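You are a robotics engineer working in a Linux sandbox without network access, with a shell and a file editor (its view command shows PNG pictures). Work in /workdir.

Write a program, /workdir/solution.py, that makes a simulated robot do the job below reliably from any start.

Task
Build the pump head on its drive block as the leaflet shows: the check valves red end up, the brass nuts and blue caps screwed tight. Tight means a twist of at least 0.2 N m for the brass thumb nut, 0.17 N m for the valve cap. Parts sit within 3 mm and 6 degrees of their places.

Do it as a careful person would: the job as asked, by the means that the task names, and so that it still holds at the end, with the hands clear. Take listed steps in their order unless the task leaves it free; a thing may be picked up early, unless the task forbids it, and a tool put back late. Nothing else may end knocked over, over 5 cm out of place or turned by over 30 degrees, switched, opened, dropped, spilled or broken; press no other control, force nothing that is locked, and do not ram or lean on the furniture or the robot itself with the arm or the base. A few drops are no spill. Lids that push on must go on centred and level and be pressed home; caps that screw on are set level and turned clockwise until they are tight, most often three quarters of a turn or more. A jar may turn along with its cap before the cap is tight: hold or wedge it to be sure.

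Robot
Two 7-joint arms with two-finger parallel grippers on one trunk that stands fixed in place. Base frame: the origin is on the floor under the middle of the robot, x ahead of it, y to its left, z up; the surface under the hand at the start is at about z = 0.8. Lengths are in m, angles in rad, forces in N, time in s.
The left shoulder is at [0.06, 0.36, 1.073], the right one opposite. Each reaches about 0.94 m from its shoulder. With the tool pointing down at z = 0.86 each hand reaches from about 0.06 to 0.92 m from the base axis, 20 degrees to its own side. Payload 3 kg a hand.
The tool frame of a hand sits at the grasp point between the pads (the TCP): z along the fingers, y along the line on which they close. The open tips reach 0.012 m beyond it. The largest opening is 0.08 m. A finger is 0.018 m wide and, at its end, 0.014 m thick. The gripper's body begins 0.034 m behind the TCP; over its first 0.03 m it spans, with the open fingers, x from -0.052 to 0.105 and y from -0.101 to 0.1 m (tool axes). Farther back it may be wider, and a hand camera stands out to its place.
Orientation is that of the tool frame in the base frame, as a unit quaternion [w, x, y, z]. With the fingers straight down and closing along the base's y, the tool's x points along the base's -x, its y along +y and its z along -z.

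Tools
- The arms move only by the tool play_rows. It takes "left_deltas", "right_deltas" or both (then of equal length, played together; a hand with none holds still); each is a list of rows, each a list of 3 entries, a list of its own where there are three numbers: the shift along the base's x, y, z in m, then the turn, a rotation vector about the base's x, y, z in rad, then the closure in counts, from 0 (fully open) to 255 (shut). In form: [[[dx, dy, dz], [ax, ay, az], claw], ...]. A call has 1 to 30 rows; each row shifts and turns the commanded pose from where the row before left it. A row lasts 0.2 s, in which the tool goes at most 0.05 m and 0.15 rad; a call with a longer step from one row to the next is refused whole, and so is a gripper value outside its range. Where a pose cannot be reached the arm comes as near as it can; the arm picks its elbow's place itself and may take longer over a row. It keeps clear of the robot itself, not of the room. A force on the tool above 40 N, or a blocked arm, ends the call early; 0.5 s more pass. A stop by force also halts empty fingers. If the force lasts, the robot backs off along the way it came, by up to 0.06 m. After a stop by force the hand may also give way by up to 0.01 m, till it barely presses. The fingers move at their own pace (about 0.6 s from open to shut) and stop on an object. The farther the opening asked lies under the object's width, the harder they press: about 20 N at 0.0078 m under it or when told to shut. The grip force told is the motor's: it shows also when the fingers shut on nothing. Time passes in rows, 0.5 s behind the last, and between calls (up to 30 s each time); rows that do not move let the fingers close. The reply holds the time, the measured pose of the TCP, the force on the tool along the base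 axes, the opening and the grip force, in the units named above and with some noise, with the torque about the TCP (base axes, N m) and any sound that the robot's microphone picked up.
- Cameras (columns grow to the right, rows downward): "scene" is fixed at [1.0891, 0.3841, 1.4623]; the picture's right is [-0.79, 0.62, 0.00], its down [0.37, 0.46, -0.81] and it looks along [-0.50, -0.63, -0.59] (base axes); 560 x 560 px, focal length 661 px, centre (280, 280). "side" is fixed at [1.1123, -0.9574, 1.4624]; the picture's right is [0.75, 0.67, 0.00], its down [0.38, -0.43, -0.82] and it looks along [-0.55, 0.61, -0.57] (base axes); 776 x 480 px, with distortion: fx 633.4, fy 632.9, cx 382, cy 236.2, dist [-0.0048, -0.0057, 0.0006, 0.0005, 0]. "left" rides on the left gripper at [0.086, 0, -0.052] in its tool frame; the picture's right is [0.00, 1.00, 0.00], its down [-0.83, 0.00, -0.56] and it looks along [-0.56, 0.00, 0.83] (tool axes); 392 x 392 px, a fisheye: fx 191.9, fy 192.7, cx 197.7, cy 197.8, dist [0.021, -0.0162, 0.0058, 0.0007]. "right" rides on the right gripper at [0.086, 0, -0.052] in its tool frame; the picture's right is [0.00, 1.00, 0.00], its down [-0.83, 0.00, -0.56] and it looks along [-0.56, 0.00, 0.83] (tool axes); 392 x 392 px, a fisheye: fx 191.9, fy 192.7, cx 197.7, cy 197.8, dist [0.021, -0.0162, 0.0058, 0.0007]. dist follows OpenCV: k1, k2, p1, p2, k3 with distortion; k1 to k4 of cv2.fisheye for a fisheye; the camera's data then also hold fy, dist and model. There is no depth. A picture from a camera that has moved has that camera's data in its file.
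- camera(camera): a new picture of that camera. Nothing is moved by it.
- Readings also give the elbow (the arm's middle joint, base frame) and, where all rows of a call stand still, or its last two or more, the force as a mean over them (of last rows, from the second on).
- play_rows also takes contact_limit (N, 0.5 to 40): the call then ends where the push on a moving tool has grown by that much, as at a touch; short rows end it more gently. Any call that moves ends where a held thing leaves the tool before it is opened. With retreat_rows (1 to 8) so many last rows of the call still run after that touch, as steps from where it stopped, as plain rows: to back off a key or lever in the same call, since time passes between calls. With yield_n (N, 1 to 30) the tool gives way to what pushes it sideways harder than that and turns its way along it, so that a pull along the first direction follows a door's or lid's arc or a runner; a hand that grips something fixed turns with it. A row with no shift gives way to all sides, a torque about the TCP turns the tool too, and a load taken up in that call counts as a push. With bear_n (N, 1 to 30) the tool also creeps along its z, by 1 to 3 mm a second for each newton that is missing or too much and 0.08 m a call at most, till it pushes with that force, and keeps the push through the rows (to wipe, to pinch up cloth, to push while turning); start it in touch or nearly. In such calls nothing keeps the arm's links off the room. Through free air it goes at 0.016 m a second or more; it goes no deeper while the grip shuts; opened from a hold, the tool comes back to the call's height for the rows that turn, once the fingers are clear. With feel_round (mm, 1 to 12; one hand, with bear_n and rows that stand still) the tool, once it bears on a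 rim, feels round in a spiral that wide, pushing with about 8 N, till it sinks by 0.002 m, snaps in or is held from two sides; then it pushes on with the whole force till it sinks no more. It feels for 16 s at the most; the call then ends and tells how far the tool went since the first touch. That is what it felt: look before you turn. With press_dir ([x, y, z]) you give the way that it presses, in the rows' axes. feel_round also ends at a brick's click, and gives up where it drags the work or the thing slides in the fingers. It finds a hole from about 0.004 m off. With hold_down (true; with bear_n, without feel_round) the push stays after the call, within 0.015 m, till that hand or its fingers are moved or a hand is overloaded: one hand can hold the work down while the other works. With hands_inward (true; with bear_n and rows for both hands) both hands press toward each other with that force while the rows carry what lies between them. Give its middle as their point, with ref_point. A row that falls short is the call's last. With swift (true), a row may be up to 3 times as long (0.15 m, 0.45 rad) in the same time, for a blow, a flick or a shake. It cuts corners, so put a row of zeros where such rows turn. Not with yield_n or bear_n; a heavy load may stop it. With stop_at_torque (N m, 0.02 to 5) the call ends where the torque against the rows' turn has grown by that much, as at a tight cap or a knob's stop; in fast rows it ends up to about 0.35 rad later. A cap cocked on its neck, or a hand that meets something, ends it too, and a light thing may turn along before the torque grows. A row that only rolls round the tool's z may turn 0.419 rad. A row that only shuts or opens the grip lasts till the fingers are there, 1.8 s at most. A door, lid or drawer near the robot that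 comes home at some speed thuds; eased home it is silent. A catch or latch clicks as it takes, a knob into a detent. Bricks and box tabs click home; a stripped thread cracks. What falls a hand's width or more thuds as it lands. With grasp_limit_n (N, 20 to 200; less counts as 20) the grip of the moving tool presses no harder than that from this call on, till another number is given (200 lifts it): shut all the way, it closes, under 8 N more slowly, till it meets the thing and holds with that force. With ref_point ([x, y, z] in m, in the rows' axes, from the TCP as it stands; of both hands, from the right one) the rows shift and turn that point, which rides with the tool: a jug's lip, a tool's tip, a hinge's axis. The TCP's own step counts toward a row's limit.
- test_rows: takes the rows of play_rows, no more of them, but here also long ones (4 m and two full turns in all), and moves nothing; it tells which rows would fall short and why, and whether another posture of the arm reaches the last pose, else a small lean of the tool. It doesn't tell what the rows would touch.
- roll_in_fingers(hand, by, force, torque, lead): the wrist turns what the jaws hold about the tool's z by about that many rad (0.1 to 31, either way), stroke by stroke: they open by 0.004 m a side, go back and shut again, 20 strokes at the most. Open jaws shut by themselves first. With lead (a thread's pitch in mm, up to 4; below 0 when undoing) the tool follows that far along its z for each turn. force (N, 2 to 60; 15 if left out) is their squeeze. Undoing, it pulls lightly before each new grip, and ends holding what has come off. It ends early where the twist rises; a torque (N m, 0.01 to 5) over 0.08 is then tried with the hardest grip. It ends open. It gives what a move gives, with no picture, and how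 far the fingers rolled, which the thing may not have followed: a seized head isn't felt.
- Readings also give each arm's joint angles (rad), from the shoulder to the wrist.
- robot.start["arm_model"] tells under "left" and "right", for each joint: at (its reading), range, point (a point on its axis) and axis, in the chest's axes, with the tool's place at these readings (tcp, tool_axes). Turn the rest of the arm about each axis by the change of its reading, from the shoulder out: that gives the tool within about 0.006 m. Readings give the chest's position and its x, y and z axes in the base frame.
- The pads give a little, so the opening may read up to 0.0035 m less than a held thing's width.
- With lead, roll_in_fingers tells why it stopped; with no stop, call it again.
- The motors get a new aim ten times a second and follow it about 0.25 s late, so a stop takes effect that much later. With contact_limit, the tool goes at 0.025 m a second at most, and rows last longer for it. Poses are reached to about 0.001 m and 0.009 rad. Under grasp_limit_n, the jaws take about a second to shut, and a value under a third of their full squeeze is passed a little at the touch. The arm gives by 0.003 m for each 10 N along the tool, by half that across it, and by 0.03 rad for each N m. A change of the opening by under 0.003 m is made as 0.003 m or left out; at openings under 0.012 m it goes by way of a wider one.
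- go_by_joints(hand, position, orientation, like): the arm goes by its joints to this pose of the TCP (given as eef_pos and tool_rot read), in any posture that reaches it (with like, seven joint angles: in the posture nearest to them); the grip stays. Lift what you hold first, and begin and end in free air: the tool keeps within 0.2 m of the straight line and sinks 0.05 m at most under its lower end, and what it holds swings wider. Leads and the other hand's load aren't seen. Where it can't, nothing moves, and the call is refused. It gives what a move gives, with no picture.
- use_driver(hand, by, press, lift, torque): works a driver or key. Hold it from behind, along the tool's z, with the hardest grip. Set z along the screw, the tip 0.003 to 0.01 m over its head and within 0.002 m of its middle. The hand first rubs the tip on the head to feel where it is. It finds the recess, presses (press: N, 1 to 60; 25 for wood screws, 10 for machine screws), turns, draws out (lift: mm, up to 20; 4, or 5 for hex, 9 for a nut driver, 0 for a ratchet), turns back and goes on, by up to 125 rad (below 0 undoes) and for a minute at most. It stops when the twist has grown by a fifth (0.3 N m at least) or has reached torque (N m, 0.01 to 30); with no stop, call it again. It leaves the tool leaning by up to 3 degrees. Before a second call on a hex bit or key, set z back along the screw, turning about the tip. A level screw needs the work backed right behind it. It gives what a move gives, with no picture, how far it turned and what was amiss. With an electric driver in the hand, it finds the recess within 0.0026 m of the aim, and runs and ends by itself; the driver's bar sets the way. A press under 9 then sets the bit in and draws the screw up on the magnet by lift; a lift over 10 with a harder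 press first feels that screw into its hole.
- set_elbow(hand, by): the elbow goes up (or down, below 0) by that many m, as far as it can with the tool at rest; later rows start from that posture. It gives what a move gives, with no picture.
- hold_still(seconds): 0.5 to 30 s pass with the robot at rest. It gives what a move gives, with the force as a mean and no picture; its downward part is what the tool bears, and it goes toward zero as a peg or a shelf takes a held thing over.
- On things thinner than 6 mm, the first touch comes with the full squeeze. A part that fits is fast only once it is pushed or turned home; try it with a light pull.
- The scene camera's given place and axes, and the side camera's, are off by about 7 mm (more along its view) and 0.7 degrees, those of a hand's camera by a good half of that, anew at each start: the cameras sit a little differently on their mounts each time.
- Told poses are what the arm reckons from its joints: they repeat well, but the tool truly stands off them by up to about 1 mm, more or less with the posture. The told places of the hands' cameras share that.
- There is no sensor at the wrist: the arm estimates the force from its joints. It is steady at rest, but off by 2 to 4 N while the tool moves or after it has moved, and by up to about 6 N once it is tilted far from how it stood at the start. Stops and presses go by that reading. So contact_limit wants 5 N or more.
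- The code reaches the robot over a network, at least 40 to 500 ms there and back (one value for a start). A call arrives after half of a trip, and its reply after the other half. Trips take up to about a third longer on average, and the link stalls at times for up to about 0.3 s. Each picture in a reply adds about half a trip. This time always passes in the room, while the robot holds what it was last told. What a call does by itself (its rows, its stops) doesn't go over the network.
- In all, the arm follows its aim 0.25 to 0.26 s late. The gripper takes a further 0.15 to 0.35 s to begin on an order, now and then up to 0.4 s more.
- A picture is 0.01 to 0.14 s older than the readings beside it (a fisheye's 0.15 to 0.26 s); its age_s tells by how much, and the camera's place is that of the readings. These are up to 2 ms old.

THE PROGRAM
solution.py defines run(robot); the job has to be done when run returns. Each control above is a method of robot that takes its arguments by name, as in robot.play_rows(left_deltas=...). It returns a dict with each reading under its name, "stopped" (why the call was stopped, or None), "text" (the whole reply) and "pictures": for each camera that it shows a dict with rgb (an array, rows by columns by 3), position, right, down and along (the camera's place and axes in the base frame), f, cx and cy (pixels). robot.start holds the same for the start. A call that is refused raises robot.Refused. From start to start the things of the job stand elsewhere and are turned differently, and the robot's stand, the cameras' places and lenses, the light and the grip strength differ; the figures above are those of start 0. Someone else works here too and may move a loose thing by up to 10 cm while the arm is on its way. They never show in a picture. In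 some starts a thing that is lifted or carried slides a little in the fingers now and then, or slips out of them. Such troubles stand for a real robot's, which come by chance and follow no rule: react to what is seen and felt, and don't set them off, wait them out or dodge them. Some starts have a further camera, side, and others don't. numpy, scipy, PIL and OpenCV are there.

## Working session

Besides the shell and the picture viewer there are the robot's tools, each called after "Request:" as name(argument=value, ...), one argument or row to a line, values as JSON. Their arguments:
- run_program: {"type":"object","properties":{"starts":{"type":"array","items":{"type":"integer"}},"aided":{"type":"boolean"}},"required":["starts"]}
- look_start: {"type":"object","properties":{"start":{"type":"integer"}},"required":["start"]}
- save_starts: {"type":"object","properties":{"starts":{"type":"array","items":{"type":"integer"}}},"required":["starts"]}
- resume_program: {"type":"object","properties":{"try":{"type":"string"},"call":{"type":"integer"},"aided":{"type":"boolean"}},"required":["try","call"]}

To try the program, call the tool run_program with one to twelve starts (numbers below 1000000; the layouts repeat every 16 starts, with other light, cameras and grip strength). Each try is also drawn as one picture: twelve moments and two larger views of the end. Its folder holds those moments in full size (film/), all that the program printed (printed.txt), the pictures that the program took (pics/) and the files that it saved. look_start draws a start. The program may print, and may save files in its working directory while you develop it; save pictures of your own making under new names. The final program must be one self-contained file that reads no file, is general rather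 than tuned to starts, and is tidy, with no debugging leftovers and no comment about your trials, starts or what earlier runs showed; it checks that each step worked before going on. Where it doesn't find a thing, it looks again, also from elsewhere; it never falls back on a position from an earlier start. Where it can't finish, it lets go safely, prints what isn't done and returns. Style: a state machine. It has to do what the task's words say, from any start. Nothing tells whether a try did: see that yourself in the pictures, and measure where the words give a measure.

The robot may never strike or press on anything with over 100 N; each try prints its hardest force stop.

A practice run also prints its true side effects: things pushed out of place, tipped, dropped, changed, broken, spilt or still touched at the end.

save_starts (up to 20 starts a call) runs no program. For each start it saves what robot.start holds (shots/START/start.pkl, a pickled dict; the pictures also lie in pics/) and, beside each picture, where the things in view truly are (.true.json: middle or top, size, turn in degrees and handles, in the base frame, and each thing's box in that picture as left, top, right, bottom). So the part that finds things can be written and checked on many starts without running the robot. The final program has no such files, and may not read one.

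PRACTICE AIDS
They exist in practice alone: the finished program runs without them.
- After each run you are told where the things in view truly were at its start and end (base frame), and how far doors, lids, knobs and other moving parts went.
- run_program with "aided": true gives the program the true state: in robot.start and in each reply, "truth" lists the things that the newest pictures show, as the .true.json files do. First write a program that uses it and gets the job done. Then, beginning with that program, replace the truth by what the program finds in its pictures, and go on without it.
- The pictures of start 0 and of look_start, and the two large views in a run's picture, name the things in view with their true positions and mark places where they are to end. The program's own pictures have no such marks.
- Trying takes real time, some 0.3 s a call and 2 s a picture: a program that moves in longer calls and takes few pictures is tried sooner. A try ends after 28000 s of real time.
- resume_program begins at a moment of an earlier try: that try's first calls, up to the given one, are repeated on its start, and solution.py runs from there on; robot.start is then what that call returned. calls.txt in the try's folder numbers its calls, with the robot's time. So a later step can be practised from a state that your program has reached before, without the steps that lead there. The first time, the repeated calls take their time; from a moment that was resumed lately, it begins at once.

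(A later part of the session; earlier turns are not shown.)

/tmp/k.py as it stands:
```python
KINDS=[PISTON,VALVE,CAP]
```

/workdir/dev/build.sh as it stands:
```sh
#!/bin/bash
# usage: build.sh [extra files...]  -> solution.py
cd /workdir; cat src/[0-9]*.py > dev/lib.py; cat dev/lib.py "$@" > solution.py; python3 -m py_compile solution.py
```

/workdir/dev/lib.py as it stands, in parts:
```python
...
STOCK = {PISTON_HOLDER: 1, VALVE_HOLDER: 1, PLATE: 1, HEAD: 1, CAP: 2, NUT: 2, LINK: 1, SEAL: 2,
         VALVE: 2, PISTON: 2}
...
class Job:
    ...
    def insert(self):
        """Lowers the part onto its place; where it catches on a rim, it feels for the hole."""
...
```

```bash
cd /workdir; cat src/30_find.py src/35_scene.py; cat dev/tv.py
```

```text
# ---------------------------------------------------------------------------- finding things

CELL = 0.002
LEVEL = 0.006
WORK_AREA = (np.array([0.24, -0.8]), np.array([1.12, 0.8]))
Mark = namedtuple("Mark", "kind points weights")
Find = namedtuple("Find", "merit thing")


class Chart:
    """Maps of an area from above, at any height over a floor, fused from several views."""
    MESH = 8

    def __init__(self, views, area, blockers=(), floor=BENCH):
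        low, high = area
        self.views, self.low, self.blockers, self.floor = views, low, blockers, floor
        self.size = np.ceil((high - low) / CELL / self.MESH).astype(int)
        knots = np.moveaxis(np.indices(self.size), 0, -1) * self.MESH + (self.MESH - 1) / 2
        self.knots = low + knots * CELL
        self.layers = {}

    def sightings(self, height):
        """For each view: the window that it covers, the pixel of each cell there, and its weight."""
        points = np.dstack([self.knots, np.full(self.size, self.floor + height)]).reshape(-1, 3)
        for view in self.views:
            away = norm(points - view.eye)
            weight = (view.eye[2] - self.floor - height) / away ** 3 * view.shows(points) * (away < 0.62)
            for blocker in self.blockers:
                weight[blocker.hides(points, view.eye, 0.006)] = 0
            weight = np.maximum(weight, 0).reshape(self.size).astype(np.float32)
            x, y, wide, high = cv2.boundingRect((weight > 0).astype(np.uint8))
            if wide:
                window = np.s_[y:y + high, x:x + wide]
                pixels = view.project(points.reshape(*self.size, 3)[window]).astype(np.float32)
                yield (view, np.s_[y * self.MESH:(y + high) * self.MESH, x * self.MESH:(x + wide) * self.MESH],
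                       *(cv2.resize(a, None, fx=self.MESH, fy=self.MESH) for a in (pixels, weight[window])))

    def layer(self, kind, level, stride):
        """The likeness to a paint, or the edges as complex numbers at twice their normal's angle."""
        if (kind, level, stride) not in self.layers:
            total = np.zeros(self.size * self.MESH, np.complex64 if kind == "edges" else np.float32)
            weights = np.full(total.shape, 0.5, np.float32)
            for view, window, pixels, weight in self.sightings(level * LEVEL):
                values = cv2.remap(view.picture.map(kind), pixels, None, cv2.INTER_LINEAR)
                if kind == "edges":
                    uu, uv, vv = cv2.split(values)
                    by_x, by_y = np.gradient(pixels, axis=(0, 1))
                    u, v = np.moveaxis(by_x + 1j * by_y, -1, 0)
                    field = uu * u * u + 2 * uv * u * v + vv * v * v
                    values = field / (np.abs(field) + 1e-6) * (uu + vv) / (uu + vv + 60)
                total[window] += weight * values
                weights[window] += weight
            rows, columns = self.size * self.MESH // stride
            cells = (total / weights)[:rows * stride, :columns * stride]
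            self.layers[kind, level, stride] = cells.reshape(rows, stride, columns, stride).mean((1, 3))
        return self.layers[kind, level, stride]

    def peaks(self, marks, turns, stride, count):
        """The places and turns in which marks agree best with the maps, as (score, x, y, turn)."""
        border = math.ceil(max(norm(mark.points[:, :2]).max() for mark in marks) / CELL / stride)
        rows, columns = self.size * self.MESH // stride
        padded = {}

        def shifted(kind, point):
            key = kind, round(point[2] / LEVEL)
            if key not in padded:
                padded[key] = np.pad(self.layer(*key, stride), border)
            i, j = np.rint(point[:2] / CELL / stride).astype(int) + border
            return padded[key][i:i + rows, j:j + columns]

        best, best_turn = np.zeros((2, rows, columns), np.float32)
        for turn in turns:
            score = np.zeros((rows, columns), np.float32)
            for kind, points, weights in marks:
                weights = np.conj(weights * np.exp(2j * turn)) if kind == "edges" else weights
                for point, weight in zip(apply(upright(0, 0, 0, turn), points), weights.tolist()):
                    score += (weight * shifted(kind, point)).real
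            best_turn[score > best] = turn
            best = np.maximum(best, score)
        tops = np.argwhere((best == cv2.dilate(best, np.ones((9, 9)))) & (best > 0.15))
        tops = sorted(tops, key=lambda top: -best[tuple(top)])[:count]
        return [(best[tuple(top)], *(self.low + (top * stride + (stride - 1) / 2) * CELL),
                 best_turn[tuple(top)]) for top in tops]


def edge_mark(shape, rest):
    """The outlines of a shape in a resting pose, as they show from above."""
    points, along, _, _ = shape.outline(apply(inverse(rest), apply(rest, shape.middle) + UP))
    along = along @ rest[:3, :3].T
    kept = thinned(np.flatnonzero(np.abs(along[:, 2]) < 0.7), 90)
    return Mark("edges", apply(rest, points[kept]), -(unit(along[kept, :2]) @ [1, 1j]) ** 2 / len(kept))


def top_of(solids, pose):
    return max(apply(pose @ solid.place, solid.cloud())[:, 2].max() for solid in solids)


def shows_paint(shape, pose):
    """Whether a shape has a colour to go by.  A standing piston shows too little of its own."""
    return shape.colour is not None and (shape is not PISTON or pose[2, 2] < 0.8)


def paint_mark(shape, pose):
    """Points within the paint of a shape, as it shows from above, and points close around it."""
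    if shape is LEAFLET:
        sheet = grid_of(np.linspace(-0.23, 0.23, 11), (-0.13, -0.1, -0.06, 0, 0.08), [0])
        ahead = np.linspace((-0.19, -0.115, 0), (0.19, -0.115, 0), 9)
        local = np.vstack([apply(shape.painted[0].place, sheet), ahead])
        points, within = apply(pose, local), (np.abs(local[:, 0]) < 0.2) & (local[:, 2] > 0)
    else:
        top, middle = top_of(shape.painted, pose), apply(pose, shape.middle)
        steps = np.arange(-shape.radius - 0.008, shape.radius + 0.008, 0.0015)
        points = grid_of(middle[0] + steps, middle[1] + steps, [middle[2] - shape.radius])
        local, eye = apply(inverse(pose), points), apply(inverse(pose), middle + 100 * UP)
        within, close, about = (shape.hides(local, eye, grown, shape.painted)
                                for grown in (-0.001, 0.003, 0.006))
        covers = [solid for solid in shape.solids if top_of([solid], pose) > top + 0.02]
        within &= ~shape.hides(local, eye, 0.0, covers)
        kept = np.append(thinned(np.flatnonzero(within), 40),
                         thinned(np.flatnonzero(about & ~close), 30))
        points, within = points[kept], within[kept]
        points[:, 2] = top - 0.004
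    return Mark(shape.colour, points, np.where(within, 1 / within.sum(), -0.7 / (~within).sum()))


def best_views(thing, views, blockers):
    """The views that show a thing from nearest by."""
    points = thinned(thing.cloud(), 20)
    worth = {view: in_sight(points, view, blockers, thing).mean() / norm(thing.middle - view.eye)
             for view in views}
    best = sorted(views, key=worth.get, reverse=True)[:8 if thing.shape is LEAFLET else 4]
    return [view for view in best if worth[view] > 0]


def paint_share(thing, views, blockers):
    """How well a thing's place in the views has its colour, against its surroundings."""
    kind, points, signs = paint_mark(thing.shape, thing.pose)
    total, weights = np.zeros(len(points)), np.full(len(points), 0.3)
    for view in views:
        weight = in_sight(points, view, blockers, thing) / norm(points - view.eye) ** 2
        total += weight * sample(view.picture.map(kind), view.project(points))
        weights += weight
    within = signs > 0
    seen = (weights[within] > 1).mean()
    return max(0.0, total / weights @ np.where(within, signs / max(seen, 0.25), signs))


def rating(thing, views, blockers):
    """From 0 to 1, how well the views show a thing at its pose, by its outline and its colour."""
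    edges = support(thing, views, blockers)
    if not shows_paint(thing.shape, thing.pose):
        return edges
    return (edges ** 2 * paint_share(thing, views, blockers)) ** (1 / 3)


def levelled(thing, pose):
    """The pose, slid and turned on its support to where the thing has been measured."""
    middle = apply(pose, thing.shape.middle)
    return nudged(pose, (thing.middle - middle) * [1, 1, 0], turn_between(pose, thing.pose) * UP, middle)


def try_guess(shape, pose, views, blockers, spread=ON_BENCH, reach=4.0):
    """Refines a guess at a thing's pose on the views, and rates it."""
    thing = Thing(shape, pose)
    views = best_views(thing, views, blockers)
    if views:
        fit([thing], views, spread, reach, blockers)
    if not views or abs((thing.middle - apply(pose, shape.middle))[2]) > 0.0003 + 5 * spread[2]:
        return Find(0.0, thing)
    return Find(rating(thing, views, blockers), thing)


def refined(guess, chart, reach):
    """The find that comes of a guess: flat on the chart's floor, or else in any pose near it."""
    if not guess.leans and abs(math.sin(2 * guess.tilt)) < 0.01:
        merit, thing = try_guess(guess.shape, guess.pose, chart.views, chart.blockers, ON_BENCH, reach)
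        return Find(merit, Thing(guess.shape, levelled(thing, guess.pose)))
    merit, thing = try_guess(guess.shape, guess.pose, chart.views, chart.blockers, TUMBLED, reach + 2)
    sunk = max(0.0, BENCH - thing.floor)
    return Find(0.9 * merit * (sunk < 0.005), Thing(guess.shape, nudged(thing.pose, sunk * UP)))


def spot(shape, chart, count, rest=np.eye(4), reach=4.0, admit=lambda thing: True):
    """The likeliest places of a shape in a resting pose on the chart's floor, each refined and rated."""
    standing = abs(rest[2, 2]) > 0.999
    marks = [edge_mark(shape, rest)] + ([paint_mark(shape, rest)] if shows_paint(shape, rest) else [])
    extent = norm(marks[0].points[:, :2]).max()
    stride = 1 + int(extent / 0.06)
    circle = math.pi if standing and shape is not LEAFLET else math.tau
    steps = 1 if standing and shape.is_round else math.ceil(circle * extent / (1.5 * stride * CELL))
    sectors = 1 if standing else 8 if extent < 0.025 else 2
    finds = []
    for turns in np.array_split(np.arange(steps) * circle / steps, sectors):
        peaks = ((score, Thing(shape, upright(x, y, chart.floor, turn) @ rest))
                 for score, x, y, turn in chart.peaks(marks, turns, stride, 8 * count))
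        for score, guess in itertools.islice((peak for peak in peaks if admit(peak[1])), count):
            merit, thing = refined(guess, chart, reach)
            if admit(thing):
                finds.append(Find((merit ** 3 * score / len(marks)) ** 0.25, thing))
    return finds


def ranked(finds):
    return sorted(finds, key=lambda find: -find.merit)

# ---------------------------------------------------------------------------- what is known

STOCK = {PISTON_HOLDER: 1, VALVE_HOLDER: 1, PLATE: 1, HEAD: 1, CAP: 2, NUT: 2, LINK: 1, SEAL: 2,
         VALVE: 2, PISTON: 2}
POCKETS = {PISTON: (PISTON_HOLDER, (-0.075, -0.03, 0.03, 0.075)),
           VALVE: (VALVE_HOLDER, (-0.02, 0.02))}
POCKET_FLOOR = 0.006
FLAT_ON_BENCH = np.array([0.01, 0.01, 0.00001, 0.0001, 0.0001, 0.2])
MEASURED = np.array([0.0005, 0.0005, 0.00001, 0.0001, 0.0001, 0.001])
CLOSE_UP = np.array([0.003, 0.003, 0.0005, 0.002, 0.002, 0.05])
FAINT, SEEN, SURE = 0.32, 0.42, 0.6  # ratings: worth a try when all else fails, seen, beyond doubt
NOTHING = np.zeros((0, 3))


def overlap(a, b):
    """Whether two things claim the same room: the core of the smaller lies within the larger."""
    small, large = sorted((a, b), key=lambda thing: thing.shape.radius)
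    if norm(small.middle - large.middle) > small.shape.radius + large.shape.radius:
        return False
    return large.contains(apply(small.pose, small.shape.core), -0.0015)


def around(point, distance):
    return point[:2] - distance, point[:2] + distance


def within(area, point, margin=0.0):
    return (area[0] - margin < point[:2]).all() and (point[:2] < area[1] + margin).all()


def find_leaflet(views, area):
    finds = ranked(Find(support(thing, best_views(thing, views, [])), thing)
                   for _, thing in spot(LEAFLET, Chart(views, area), 5, reach=10))
    note("leaflet", finds)
    if not finds or finds[0].merit < 0.55:
        raise Trouble("the leaflet is not to be seen")
    return finds[0].thing


class Scene:
    """The things that have been found, with their poses."""

    def __init__(self):
        self.things = []
        self.astray = set()  # the kinds of which one has been lost from sight
        self.illusions = []  # finds that did not bear a closer look
        self.least = SEEN  # the rating from which a fallen part counts as seen

    def all_of(self, shape):
        return [thing for thing in self.things if thing.shape is shape]

    @property
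    def block(self):
        return self.all_of(BLOCK)[0]

    @property
    def leaflet(self):
        return self.all_of(LEAFLET)[0]

    def missing(self):
        return [shape for shape in STOCK if len(self.all_of(shape)) < STOCK[shape]]

    def others(self, *things):
        return [thing for thing in self.things if thing not in things and not thing.held]

    def forget(self, thing):
        self.things.remove(thing)
        self.astray.add(thing.shape)

    def cloud(self, *but):
        return np.vstack([NOTHING] + [thing.cloud() for thing in self.others(*but)])

    def move(self, thing, pose):
        """Notes a new pose.  The fitted parts go along with the block."""
        for part in self.things:
            if part.fitted and thing.shape is BLOCK:
                part.pose = pose @ inverse(thing.pose) @ part.pose
        thing.pose = pose

    def measure(self, thing, views, spread=CLOSE_UP):
        """Refines a thing's pose.  Tells whether the views show it there."""
        shifts = [0 * UP] + [0.004 * way for way in heading(np.arange(6)) if spread[0] > 0.002]
        merit, found = ranked(try_guess(thing.shape, nudged(thing.pose, shift), views, self.others(thing), spread, 5.0)
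                              for shift in shifts)[0]
        note("measure", thing, found, merit, views)
        seen = merit > (self.least if thing.tilt > 0.05 else SEEN)
        if seen:
            self.move(thing, levelled(found, thing.pose))
        return seen

    def calibrate(self, block, views, spread=FLAT_ON_BENCH):
        """Corrects the cameras' mounts on the block.  Tells whether the views then agree.

        The fit starts once from the corrections so far, and once afresh.
        """
        mounts = list(dict.fromkeys(view.mount for view in views))
        before = np.array([mount.error for mount in mounts])
        best = SEEN, block.pose, before
        for errors in (before, 0 * before):
            for mount, error in zip(mounts, errors):
                mount.set_error(error)
            trial = Thing(BLOCK, upright(*block.pose[:2, 3], BENCH, yaw_of(block.pose)))
            for reach in (9, 4):
                fit([trial], views, spread, reach, self.others(block), calibrate=True)
            merit = rating(trial, views, self.others(block))
            note("calibrate", merit, trial, views)
            if merit > best[0]:
                best = merit, trial.pose, [mount.error for mount in mounts]
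        merit, pose, errors = best
        for mount, error in zip(mounts, errors):
            mount.set_error(error)
        self.move(block, pose)
        return merit > SEEN

    def find_landmarks(self, views):
        """Finds the block and the leaflet, and roughly calibrates the cameras."""
        self.things = []
        finds = ranked(spot(BLOCK, Chart(views, WORK_AREA), 3, reach=8))
        block = next((thing for _, thing in finds if self.calibrate(thing, views)), None)
        if block is None:
            raise Trouble("the drive block is not to be seen")
        self.things = [block, find_leaflet(views, WORK_AREA)]

    def follow_block(self, views):
        """Finds the block again, near where it was."""
        block, before = self.block, self.block.pose
        finds = ranked(spot(BLOCK, Chart(views, around(block.middle, 0.25)), 3, reach=6))
        note("block", finds)
        for _, found in finds:
            turned = found.pose[:3, 0] @ before[:3, 0] < 0
            self.move(block, found.pose @ upright(0, 0, 0, math.pi * turned))
            if self.measure(block, views):
                return
        self.move(block, before)

    def check_stock(self, views, area):
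        """Follows the block if it has been moved, and forgets loose things that are gone."""
        for thing in self.others(self.leaflet):
            if thing.fitted or not within(area, thing.middle) or not best_views(thing, views, self.others()):
                continue
            if self.measure(thing, views):
                continue
            if thing.shape is BLOCK:
                self.follow_block(views)
            else:
                self.forget(thing)

    def in_pockets(self, shape, views):
        holder, pockets = POCKETS.get(shape, (None, ()))
        for thing, x in itertools.product(self.all_of(holder), pockets):
            guess = thing.pose @ frame((x, 0, POCKET_FLOOR))
            merit, found = try_guess(shape, guess, views, self.others(), CLOSE_UP)
            yield Find(merit, Thing(shape, levelled(found, guess)))

    def plausible(self, thing):
        """Whether a thing would be free of the others, and at rest on the bench or against them."""
        others = [other for other in self.others()
                  if norm(other.middle - thing.middle) < other.shape.radius + thing.shape.radius]
        if any(overlap(thing, other) for other in others):
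            return False
        if thing.floor < BENCH + 0.005 and not thing.leans:
            return True
        return any(other.contains(thing.cloud() - 0.002 * UP, 0.003) for other in others)

    def charts_for_falls(self, views, area):
        """Charts of the bench and of the flat tops on it, wherever a falling part can land."""
        yield Chart(views, area, [self.leaflet])
        for thing in self.others(self.leaflet):
            if thing.tilt < 0.1 and within(area, thing.middle, thing.shape.radius):
                for box in (solid for solid in thing.shape.solids if isinstance(solid, Box)):
                    points = apply(thing.pose, box.cloud())
                    low, high = points.min(0), points.max(0)
                    yield Chart(views, (low[:2] - 0.04, high[:2] + 0.04), [self.leaflet], high[2])

    def fallen(self, shape, views, area):
        """The finds of a part that may have fallen: lying flat or, where none is sure, leaning."""
        charts, known = list(self.charts_for_falls(views, area)), self.all_of(shape)
        finds = [find for chart in charts for tilt in shape.tilts
                 for find in spot(shape, chart, STOCK[shape] + 2, shape.laid(tilt), admit=self.plausible)]
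        if sum(merit > SURE for merit, _ in finds) < STOCK[shape] - len(known):
            finds += [find for chart in charts if chart.floor < BENCH + 0.017 for rest in shape.leanings()
                      for find in spot(shape, chart, 2, rest, admit=self.plausible)]
        return finds

    def take_stock(self, views, area):
        """Looks in the views for what is missing, the larger things first."""
        bench = Chart(views, area, [self.block, self.leaflet])
        for shape in self.missing():
            fell = shape in self.astray and len(shape.tilts) > 1
            finds = (self.fallen(shape, views, area) if fell
                     else spot(shape, bench, STOCK[shape] + 2, admit=self.plausible))
            finds = ranked(self.discounted(*find) for find in [*finds, *self.in_pockets(shape, views)])
            note("stock", shape, finds)
            for merit, found in finds:
                known = self.all_of(shape)
                if merit > (self.least if fell else SEEN) and len(known) < STOCK[shape] and not any(
                        overlap(found, thing) for thing in known):
                    found.doubtful = fell
                    self.things.append(found)

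    def discounted(self, merit, thing):
        doubts = sum(other.shape is thing.shape and overlap(other, thing) for other in self.illusions)
        return Find(merit * 0.75 ** doubts, thing)
"""views from the pictures of a tidy run"""
import sys; sys.path.insert(0,'/workdir/dev')
from data import *
_S=pickle.load(open('/workdir/shots/0/start.pkl','rb'))
def _told(p):
    l,_,r=np.linalg.svd(np.array([p[k] for k in ('right','down','along')]).T); T=frame(p['position']); T[:3,:3]=l@r; return T
_REL={s:inverse(frame(_S[s+'_eef_pos'],Rotation.from_quat(np.roll(_S[s+'_tool_rot'],-1)).as_rotvec()))@_told(_S['pictures'][s]) for s in ('left','right')}
def tidy_view(run,n,M,opening=0.08):
    f=glob.glob(f'/workdir/runs/{run}/pics/{n:03d}_*.png')[0]; side=f[:-4].split('_')[-1]
    p=json.load(open(f[:-3]+'json')); p['rgb']=cv2.imread(f)[...,::-1]
    v=View(p,M[side],_told(p)@inverse(_REL[side]),opening); v.side=side; v.n=n; return v
def numbers(run): return sorted(int(f.split('/')[-1].split('_')[0]) for f in glob.glob(f'/workdir/runs/{run}/pics/*.png') if '/000_' not in f)
```

```bash
cd /workdir; cat dev/dropper.py dev/rec.py; cat dev/f9.py; ls runs/036_start117 ; tail -30 runs/036_start117/printed.txt
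```

```text
# practice only: lets each kind of part fall once, and checks that it is found and stood up again
_rng = np.random.default_rng()
DROP = dict(done=False, t=0)
KINDS = globals().get('KINDS') or [PISTON, PISTON, PLATE, SEAL, HEAD, NUT, VALVE, CAP, LINK]
FULL = globals().get('FULL', False)
_init, _carry, _approach, _choose, _loose = Job.__init__, Job.carry, Job.approach, Job.choose, Job.loose_parts
def __init__(self, robot):
    _init(self, robot)
    if not FULL: self.steps = [(f, f.places[0]) for k in KINDS for f in FITTINGS if f.shape is k]
def _let_fall(self):
    arm, cloud = self.arm, self.scene.cloud()
    start, goal = arm.stance, self.scene.block.middle
    hard = not FULL and self.part.shape in (PLATE, HEAD, SEAL, NUT, CAP, LINK)
    for k in range(200):
        t = _rng.uniform(0.0, 1.0 if FULL else 0.7)
        xy = start[:2] + t * (goal - start[:3])[:2]
        lean, roll = (_rng.uniform(0.7, 1.3), 0.0) if hard and k < 150 else (start[4], 0.0)
        if hard and self.part.shape in (PLATE, HEAD, LINK) and k < 150: lean, roll = 0.0, _rng.choice([-1, 1]) * _rng.uniform(0.7, 1.0)
        stance = stance_at((*xy, BENCH + _rng.uniform(0.09, 0.15) + 0.03 * FULL), start[3] + (_rng.uniform(-3, 3) if hard else 0), lean, roll)
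        if arm.can_take(stance, cloud) and arm.try_travel(stance, cloud): break
    log('DROPPING', self.part, arm.stance)
    rows = lambda claw: {f"{arm.side}_deltas": [[[0, 0, 0], [0, 0, 0], claw]]}
    self.robot.play_rows(**rows(int(255 * (1 - min(0.08, arm.opening + 0.012) / 0.08))))
    self.robot.play_rows(**rows(255))
    DROP.update(done=True, t=self.arms[0].readings['time_s'], step=len(self.steps))
    arm.play([arm.stance])
def carry(self):
    if DROP.get('step') != len(self.steps):
        DROP.update(done=False, step=len(self.steps))
        if not FULL or _rng.uniform() < FULL: _let_fall(self)
    return _carry(self)
def _next(self, verdict):
    print('VERDICT', self.steps[0][0].shape.name, verdict, f"{self.arms[0].readings['time_s'] - DROP['t']:.0f}s", 'tries', self.tries, _truth_of(self.part) if self.part else '')
    self.steps.pop(0); self.tries = 0; DROP.update(done=False)
    if self.part: self.part.skip = True
    self.part = None
    return self.choose
def approach(self):
    state = _approach(self)
    if not FULL and DROP['done'] and self.spot is None and state.__name__ == 'pick':
        return _next(self, 'ok')
    return state
def choose(self):
    if not FULL and self.steps and self.tries > 11 and not self.arm.held:
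        for p in self.loose_parts(): p.skip = True
        return _next(self, 'FAILED')
    return _choose(self)
_pick = Job.pick
def pick(self):
    if not DROP['done']: DROP['rest'] = [p for p in self.scene.all_of(self.part.shape) if p is not self.part]
    return _pick(self)
def loose_parts(self):
    return [p for p in _loose(self) if not getattr(p, 'skip', False) and not (DROP['done'] and not FULL and p in DROP['rest'])]
Job.__init__, Job.carry, Job.approach, Job.choose, Job.loose_parts, Job.pick = __init__, carry, approach, choose, loose_parts, pick


import pickle, traceback, time as _time
np.set_printoptions(precision=4, suppress=True, linewidth=160)
REC, CALLS, LOG = [], [], []
_look, _call = Arm.look, Arm.call
def _rec_call(self, control, **arguments):
    reply = _call(self, control, **arguments)
    CALLS.append(dict(side=self.side, control=control, args=arguments, aim=self.aim.copy(), pose=self.pose,
                      held=(self.held.shape.name, self.hold.copy()) if self.held else None,
                      reply={k: v for k, v in reply.items() if k not in ('pictures',)}, tag=getattr(Arm, 'tag', '')))
    if control == 'camera':
        picture = dict(reply["pictures"][self.side])
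        picture['rgb'] = cv2.imencode('.png', np.ascontiguousarray(picture['rgb']), [cv2.IMWRITE_PNG_COMPRESSION, 1])[1]
        REC.append(dict(side=self.side, picture=picture, tool=self.pose, opening=self.opening, tag=getattr(Arm, 'tag', ''),
                    truth=reply.get('truth'), mount=self.mount.error.copy(), time=self.readings['time_s'], call=len(CALLS),
                    held=(self.held.shape.name, self.hold.copy()) if self.held else None,
                    q=self.reading('joint angles'), elbow=self.reading('elbow')))
    return reply
def _rec_look(self, *a, **k):
    view = _look(self, *a, **k); view.index = len(REC) - 1
    return view
Arm.look, Arm.call = _rec_look, _rec_call
def save_rec():
    for i in range(0, len(REC), 80): pickle.dump(REC[i:i + 80], open(f'rec{i // 80}.pkl', 'wb'))
    pickle.dump((STOCKS, PLANS), open('moments.pkl', 'wb')); pickle.dump(CALLS, open('calls.pkl', 'wb')); open('log.txt', 'w').write('\n'.join(LOG) + '\n')

SHAPES = {'pump drive block': BLOCK, 'wash plate': PLATE, 'pump head': HEAD, 'piston': PISTON, 'piston seal': SEAL, 'check valve': VALVE,
          'link capillary': LINK, 'brass thumb nut': NUT, 'valve cap': CAP, 'leaflet': LEAFLET, 'piston holder': PISTON_HOLDER, 'check valve holder': VALVE_HOLDER}
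def true_things(lists):
    out = {}
    for L in lists:
        for t in L or []:
            if t['name'] in SHAPES:
                out[(t['name'], round(t['centre'][0], 2), round(t['centre'][1], 2))] = Thing(SHAPES[t['name']], upright(*t['centre'][:2], t['foot_top_z'][0], math.radians(t['yaw'])))
    return list(out.values())

def _truth_of(thing):
    T = [t for t in (CALLS[-1]['reply'].get('truth') or [] if CALLS else []) if SHAPES.get(t['name']) is thing.shape]
    if not T: return ''
    t = min(T, key=lambda t: norm(np.subtract(t['centre'], thing.middle)))
    return f"<true {((np.subtract(t['centre'], thing.middle)) * 1e3).round(1)} z{t['foot_top_z'][0]} yaw{t['yaw']:.0f} tilt{t['tilt']}>"
def _fmt(x):
    if isinstance(x, Thing): return f"{x.shape.name}@{x.pose[:3, 3]}/{math.degrees(yaw_of(x.pose)):.1f}"
    if isinstance(x, Shape): return x.name
    if isinstance(x, View): return f"#{x.index}"
    if isinstance(x, Find): return f"{x.merit:.2f}{x.thing.middle[:2].round(3)}"
    if isinstance(x, list): return '[' + ' '.join(map(_fmt, x[:6])) + ']'
    if isinstance(x, float): return f'{x:.4f}'
    return str(x)
JOB = [None]
def log(*a): LOG.append(f"{len(CALLS):4d} " + ' '.join(map(_fmt, a)))
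def note(kind, *a):
    j = JOB[0]
    if kind == 'error':
        if isinstance(a[0], TimeoutError): raise a[0]
        if not isinstance(a[0], (Trouble, j.robot.Refused)): print('BUG', traceback.format_exc()[-900:])
    elif kind == 'measure':
        thing, found, merit, views = a
        log('  measure', thing.shape, ((found.pose - thing.pose)[:3, 3] * 1e3).round(1), f'merit {merit:.2f}', views[-4:], _truth_of(found))
    elif kind == 'hold':
        kept, views = a
        log('  hold', ((kept.pose - j.arm.hold)[:3, 3] * 1e3).round(2), f'sup {support(kept, views):.2f}', f'w {j.arm.opening}', views, _truth_of(j.part))
    elif kind == 'slide':
        merit, slid, kept, views = a
        log('    slide', f'{merit:.2f}', ((slid.middle - kept.middle) * 1e3).round(1), np.degrees(turn_between(kept.pose, slid.pose)).round(1))
    elif kind in ('between', 'over'):
        log('  ' + kind, f'sup {support(a[0], [a[1]], j.scene.things):.2f}', a[1], _truth_of(a[0]))
    elif kind == 'calibrate':
        log('  calibrate', *a, [(m.error * 1e3).round(1) for m in {v.mount for v in a[2]}], _truth_of(a[1]))
    else: log('  ' + kind, *a, _truth_of(j.part) if j.part else '')
_print = print
def print(*a, **k): log('!!', *a); _print(len(CALLS), *a, **k)
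def _wrap(name):
    f = getattr(Job, name)
    def g(self):
        Arm.tag = name; JOB[0] = self
        extra = ''
        if name in ('approach', 'set_down') and self.grasp: extra = f"{self.grasp.arm.side} {self.grasp.stance.round(3)} spot {None if self.spot is None else (self.spot.pose[:3, 3].round(3), round(Thing(self.part.shape, self.spot.pose).tilt, 2), self.spot.stance.round(2))}"
        log(name.upper(), f"t{self.arms[0].readings['time_s']:.0f}", self.part or '', extra)
        return f(self)
    g.__name__ = name; setattr(Job, name, g)
for _n in STATES if 'STATES' in globals() else [n for n in 'survey calibrate sweep search examine plan approach pick set_down drag carry insert screw tighten let_go push_home inspect recover finish abandon move_leaflet return_leaflet review stand_up'.split() if hasattr(Job, n)]: _wrap(_n)
STOCKS = []
_take = Scene.take_stock
def _rec_take(self, views, area):
    STOCKS.append(dict(call=len(CALLS), tag=Arm.tag, views=[v.index for v in views], area=area, astray=[s.name for s in self.astray],
                       things=[(t.shape.name, t.pose.copy(), t.fitted, t.held, t.doubtful) for t in self.things]))
    return _take(self, views, area)
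Scene.take_stock = _rec_take
PLANS = []
_plan = Job.plan
def plan(self):
    PLANS.append(dict(call=len(CALLS), steps=len(self.steps), fitting=self.fitting.shape.name, x=self.x, builder=self.builder.side, readings={k: v for k, v in self.arms[0].readings.items() if k not in ('pictures', 'truth')},
                      things=[(t.shape.name, t.pose.copy(), t.fitted, t.held, t.doubtful) for t in self.scene.things]))
    return _plan(self)
Job.plan = plan
_run = run
def run(robot):
    try:
        _run(robot)
    finally:
        save_rec()
"""shows the two best views of fall cases, with the best find drawn"""
import sys; sys.path.insert(0,'/workdir/dev')
from f8 import *
ims=[]
for pat in sys.argv[1:]:
    f=[f for f in sorted(glob.glob('/workdir/dev/falls/*.pkl')) if re.search(pat,f)][0]
    c,shape,V,sc=load_case(f); p=np.array(c['truth'][0]['centre']); got=[]; lib.note=lambda k,*a: got.extend(a[1]) if k=='stock' else None
    T=Thing(shape,upright(*(p-shape.middle))); B=best_views(T,V,[])[:3]
    if os.environ.get('FIND'): sc.take_stock(V,around(p,.06))
    got=[g.thing for g in got if norm(g.thing.middle-p)<.04 and (is_good(c,g.thing) or os.environ.get('FIND')=='any')][:1]
    for g in got: W=best_views(g,V,[]); print(pat,'edges',[round(support(g,[v]),2) for v in W],'paint',round(paint_share(g,W,[]),2) if shape.colour else '')
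    for v in B[:2]:
        half=int(np.clip(192*shape.radius*1.3/norm(v.eye-p),30,110)); im=cv2.resize(crop(v,got,p,half,4),(330,330),interpolation=cv2.INTER_AREA)
        cv2.putText(im,os.path.basename(f)[4:-4],(3,14),0,.45,(0,255,255),1); ims.append(im)
while len(ims)%4: ims.append(ims[0]*0)
cv2.imwrite('/workdir/v/a.png',np.vstack([np.hstack(ims[i:i+4]) for i in range(0,len(ims),4)]))
calls.txt
film
film.png
pics
printed.txt
solution.py
carry: the wash plate has left the fingers
insert: the wash plate does not go in
insert: the wash plate does not go in
insert: the wash plate does not go in
insert: the wash plate does not go in
insert: the wash plate does not go in
insert: the wash plate does not go in
insert: the wash plate does not go in
insert: the wash plate does not go in
insert: the wash plate does not go in
insert: the wash plate does not go in
insert: the wash plate does not go in
insert: the wash plate does not go in
not done: a wash plate is not fitted; a piston seal is not fitted; a piston seal is not fitted; a pump head is not fitted; a brass thumb nut is not fitted; a brass thumb nut is not fitted; a check valve is not fitted; a check valve is not fitted; a valve cap is not fitted; a valve cap is not fitted; a link capillary is not fitted
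```

```bash
cd /workdir; grep -h VERDICT runs/028_start*/printed.txt | grep -E "plate|head" | cut -c1-150; python - <<'E'
import sys; sys.path.insert(0,'/workdir/dev'); from ed import *
sub('dev/dropper.py',"    if self.part: self.part.skip = True\n","    if self.part and (STOCK[self.part.shape] > 1 or verdict != 'ok'): self.part.skip = True\n")
sub('dev/dropper.py',"_rng.uniform(0.7, 1.0)","_rng.uniform(0.8, 1.3)")
E
echo "KINDS=[PLATE,PLATE,PLATE,HEAD,HEAD]" > /tmp/k.py; dev/build.sh dev/rec.py /tmp/k.py dev/dropper.py
```

```text
706 VERDICT wash plate FAILED 801s tries 12 <true [-1.6 -0.6 -0. ] z0.8 yaw-146 tilt90>
822 VERDICT pump head ok 47s tries 1 
368 VERDICT wash plate ok 73s tries 3 <true [-0.1  0.2  0. ] z0.8 yaw74 tilt180>
562 VERDICT pump head ok 177s tries 4 
284 VERDICT wash plate ok 113s tries 3 <true [-0.5 -0.5  0. ] z0.8 yaw159 tilt0>
447 VERDICT pump head ok 235s tries 5 
316 VERDICT wash plate ok 47s tries 1 <true [-0.3 -0.6  0. ] z0.8 yaw-156 tilt0>
547 VERDICT pump head ok 176s tries 5 
387 VERDICT wash plate ok 54s tries 1 <true [-0.  -0.1  0. ] z0.8 yaw17 tilt0>
1108 VERDICT pump head FAILED 1070s tries 13 <true [ -0.   -0.5 -18. ] z0.85 yaw52 tilt0>
406 VERDICT wash plate ok 64s tries 1 <true [0.2 0.6 0. ] z0.8 yaw173 tilt180>
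555 VERDICT pump head ok 158s tries 3 <true [-0.2 -0.1 -0. ] z0.8 yaw-132 tilt0>
453 VERDICT wash plate FAILED 325s tries 17 <true [ 2.9 -2.3  4. ] z0.807 yaw-117 tilt20>
831 VERDICT pump head FAILED 451s tries 14 <true [0.4 2.5 4. ] z0.8 yaw18 tilt79>
421 VERDICT wash plate ok 55s tries 1 <true [0.2 0.5 0. ] z0.8 yaw5 tilt0>
582 VERDICT pump head ok 169s tries 4 <true [-0.8 -0.1 -0. ] z0.8 yaw101 tilt0>
278 VERDICT wash plate ok 107s tries 2 <true [0.2 0.1 0. ] z0.8 yaw134 tilt180>
387 VERDICT pump head ok 46s tries 1 <true [ 0.6  0.2 -0. ] z0.8 yaw114 tilt0>
467 VERDICT wash plate ok 62s tries 1 <true [-0.7 -0.5  0. ] z0.8 yaw140 tilt0>
661 VERDICT pump head ok 236s tries 6 <true [-0.4 -0.1 -0. ] z0.8 yaw-20 tilt0>
```

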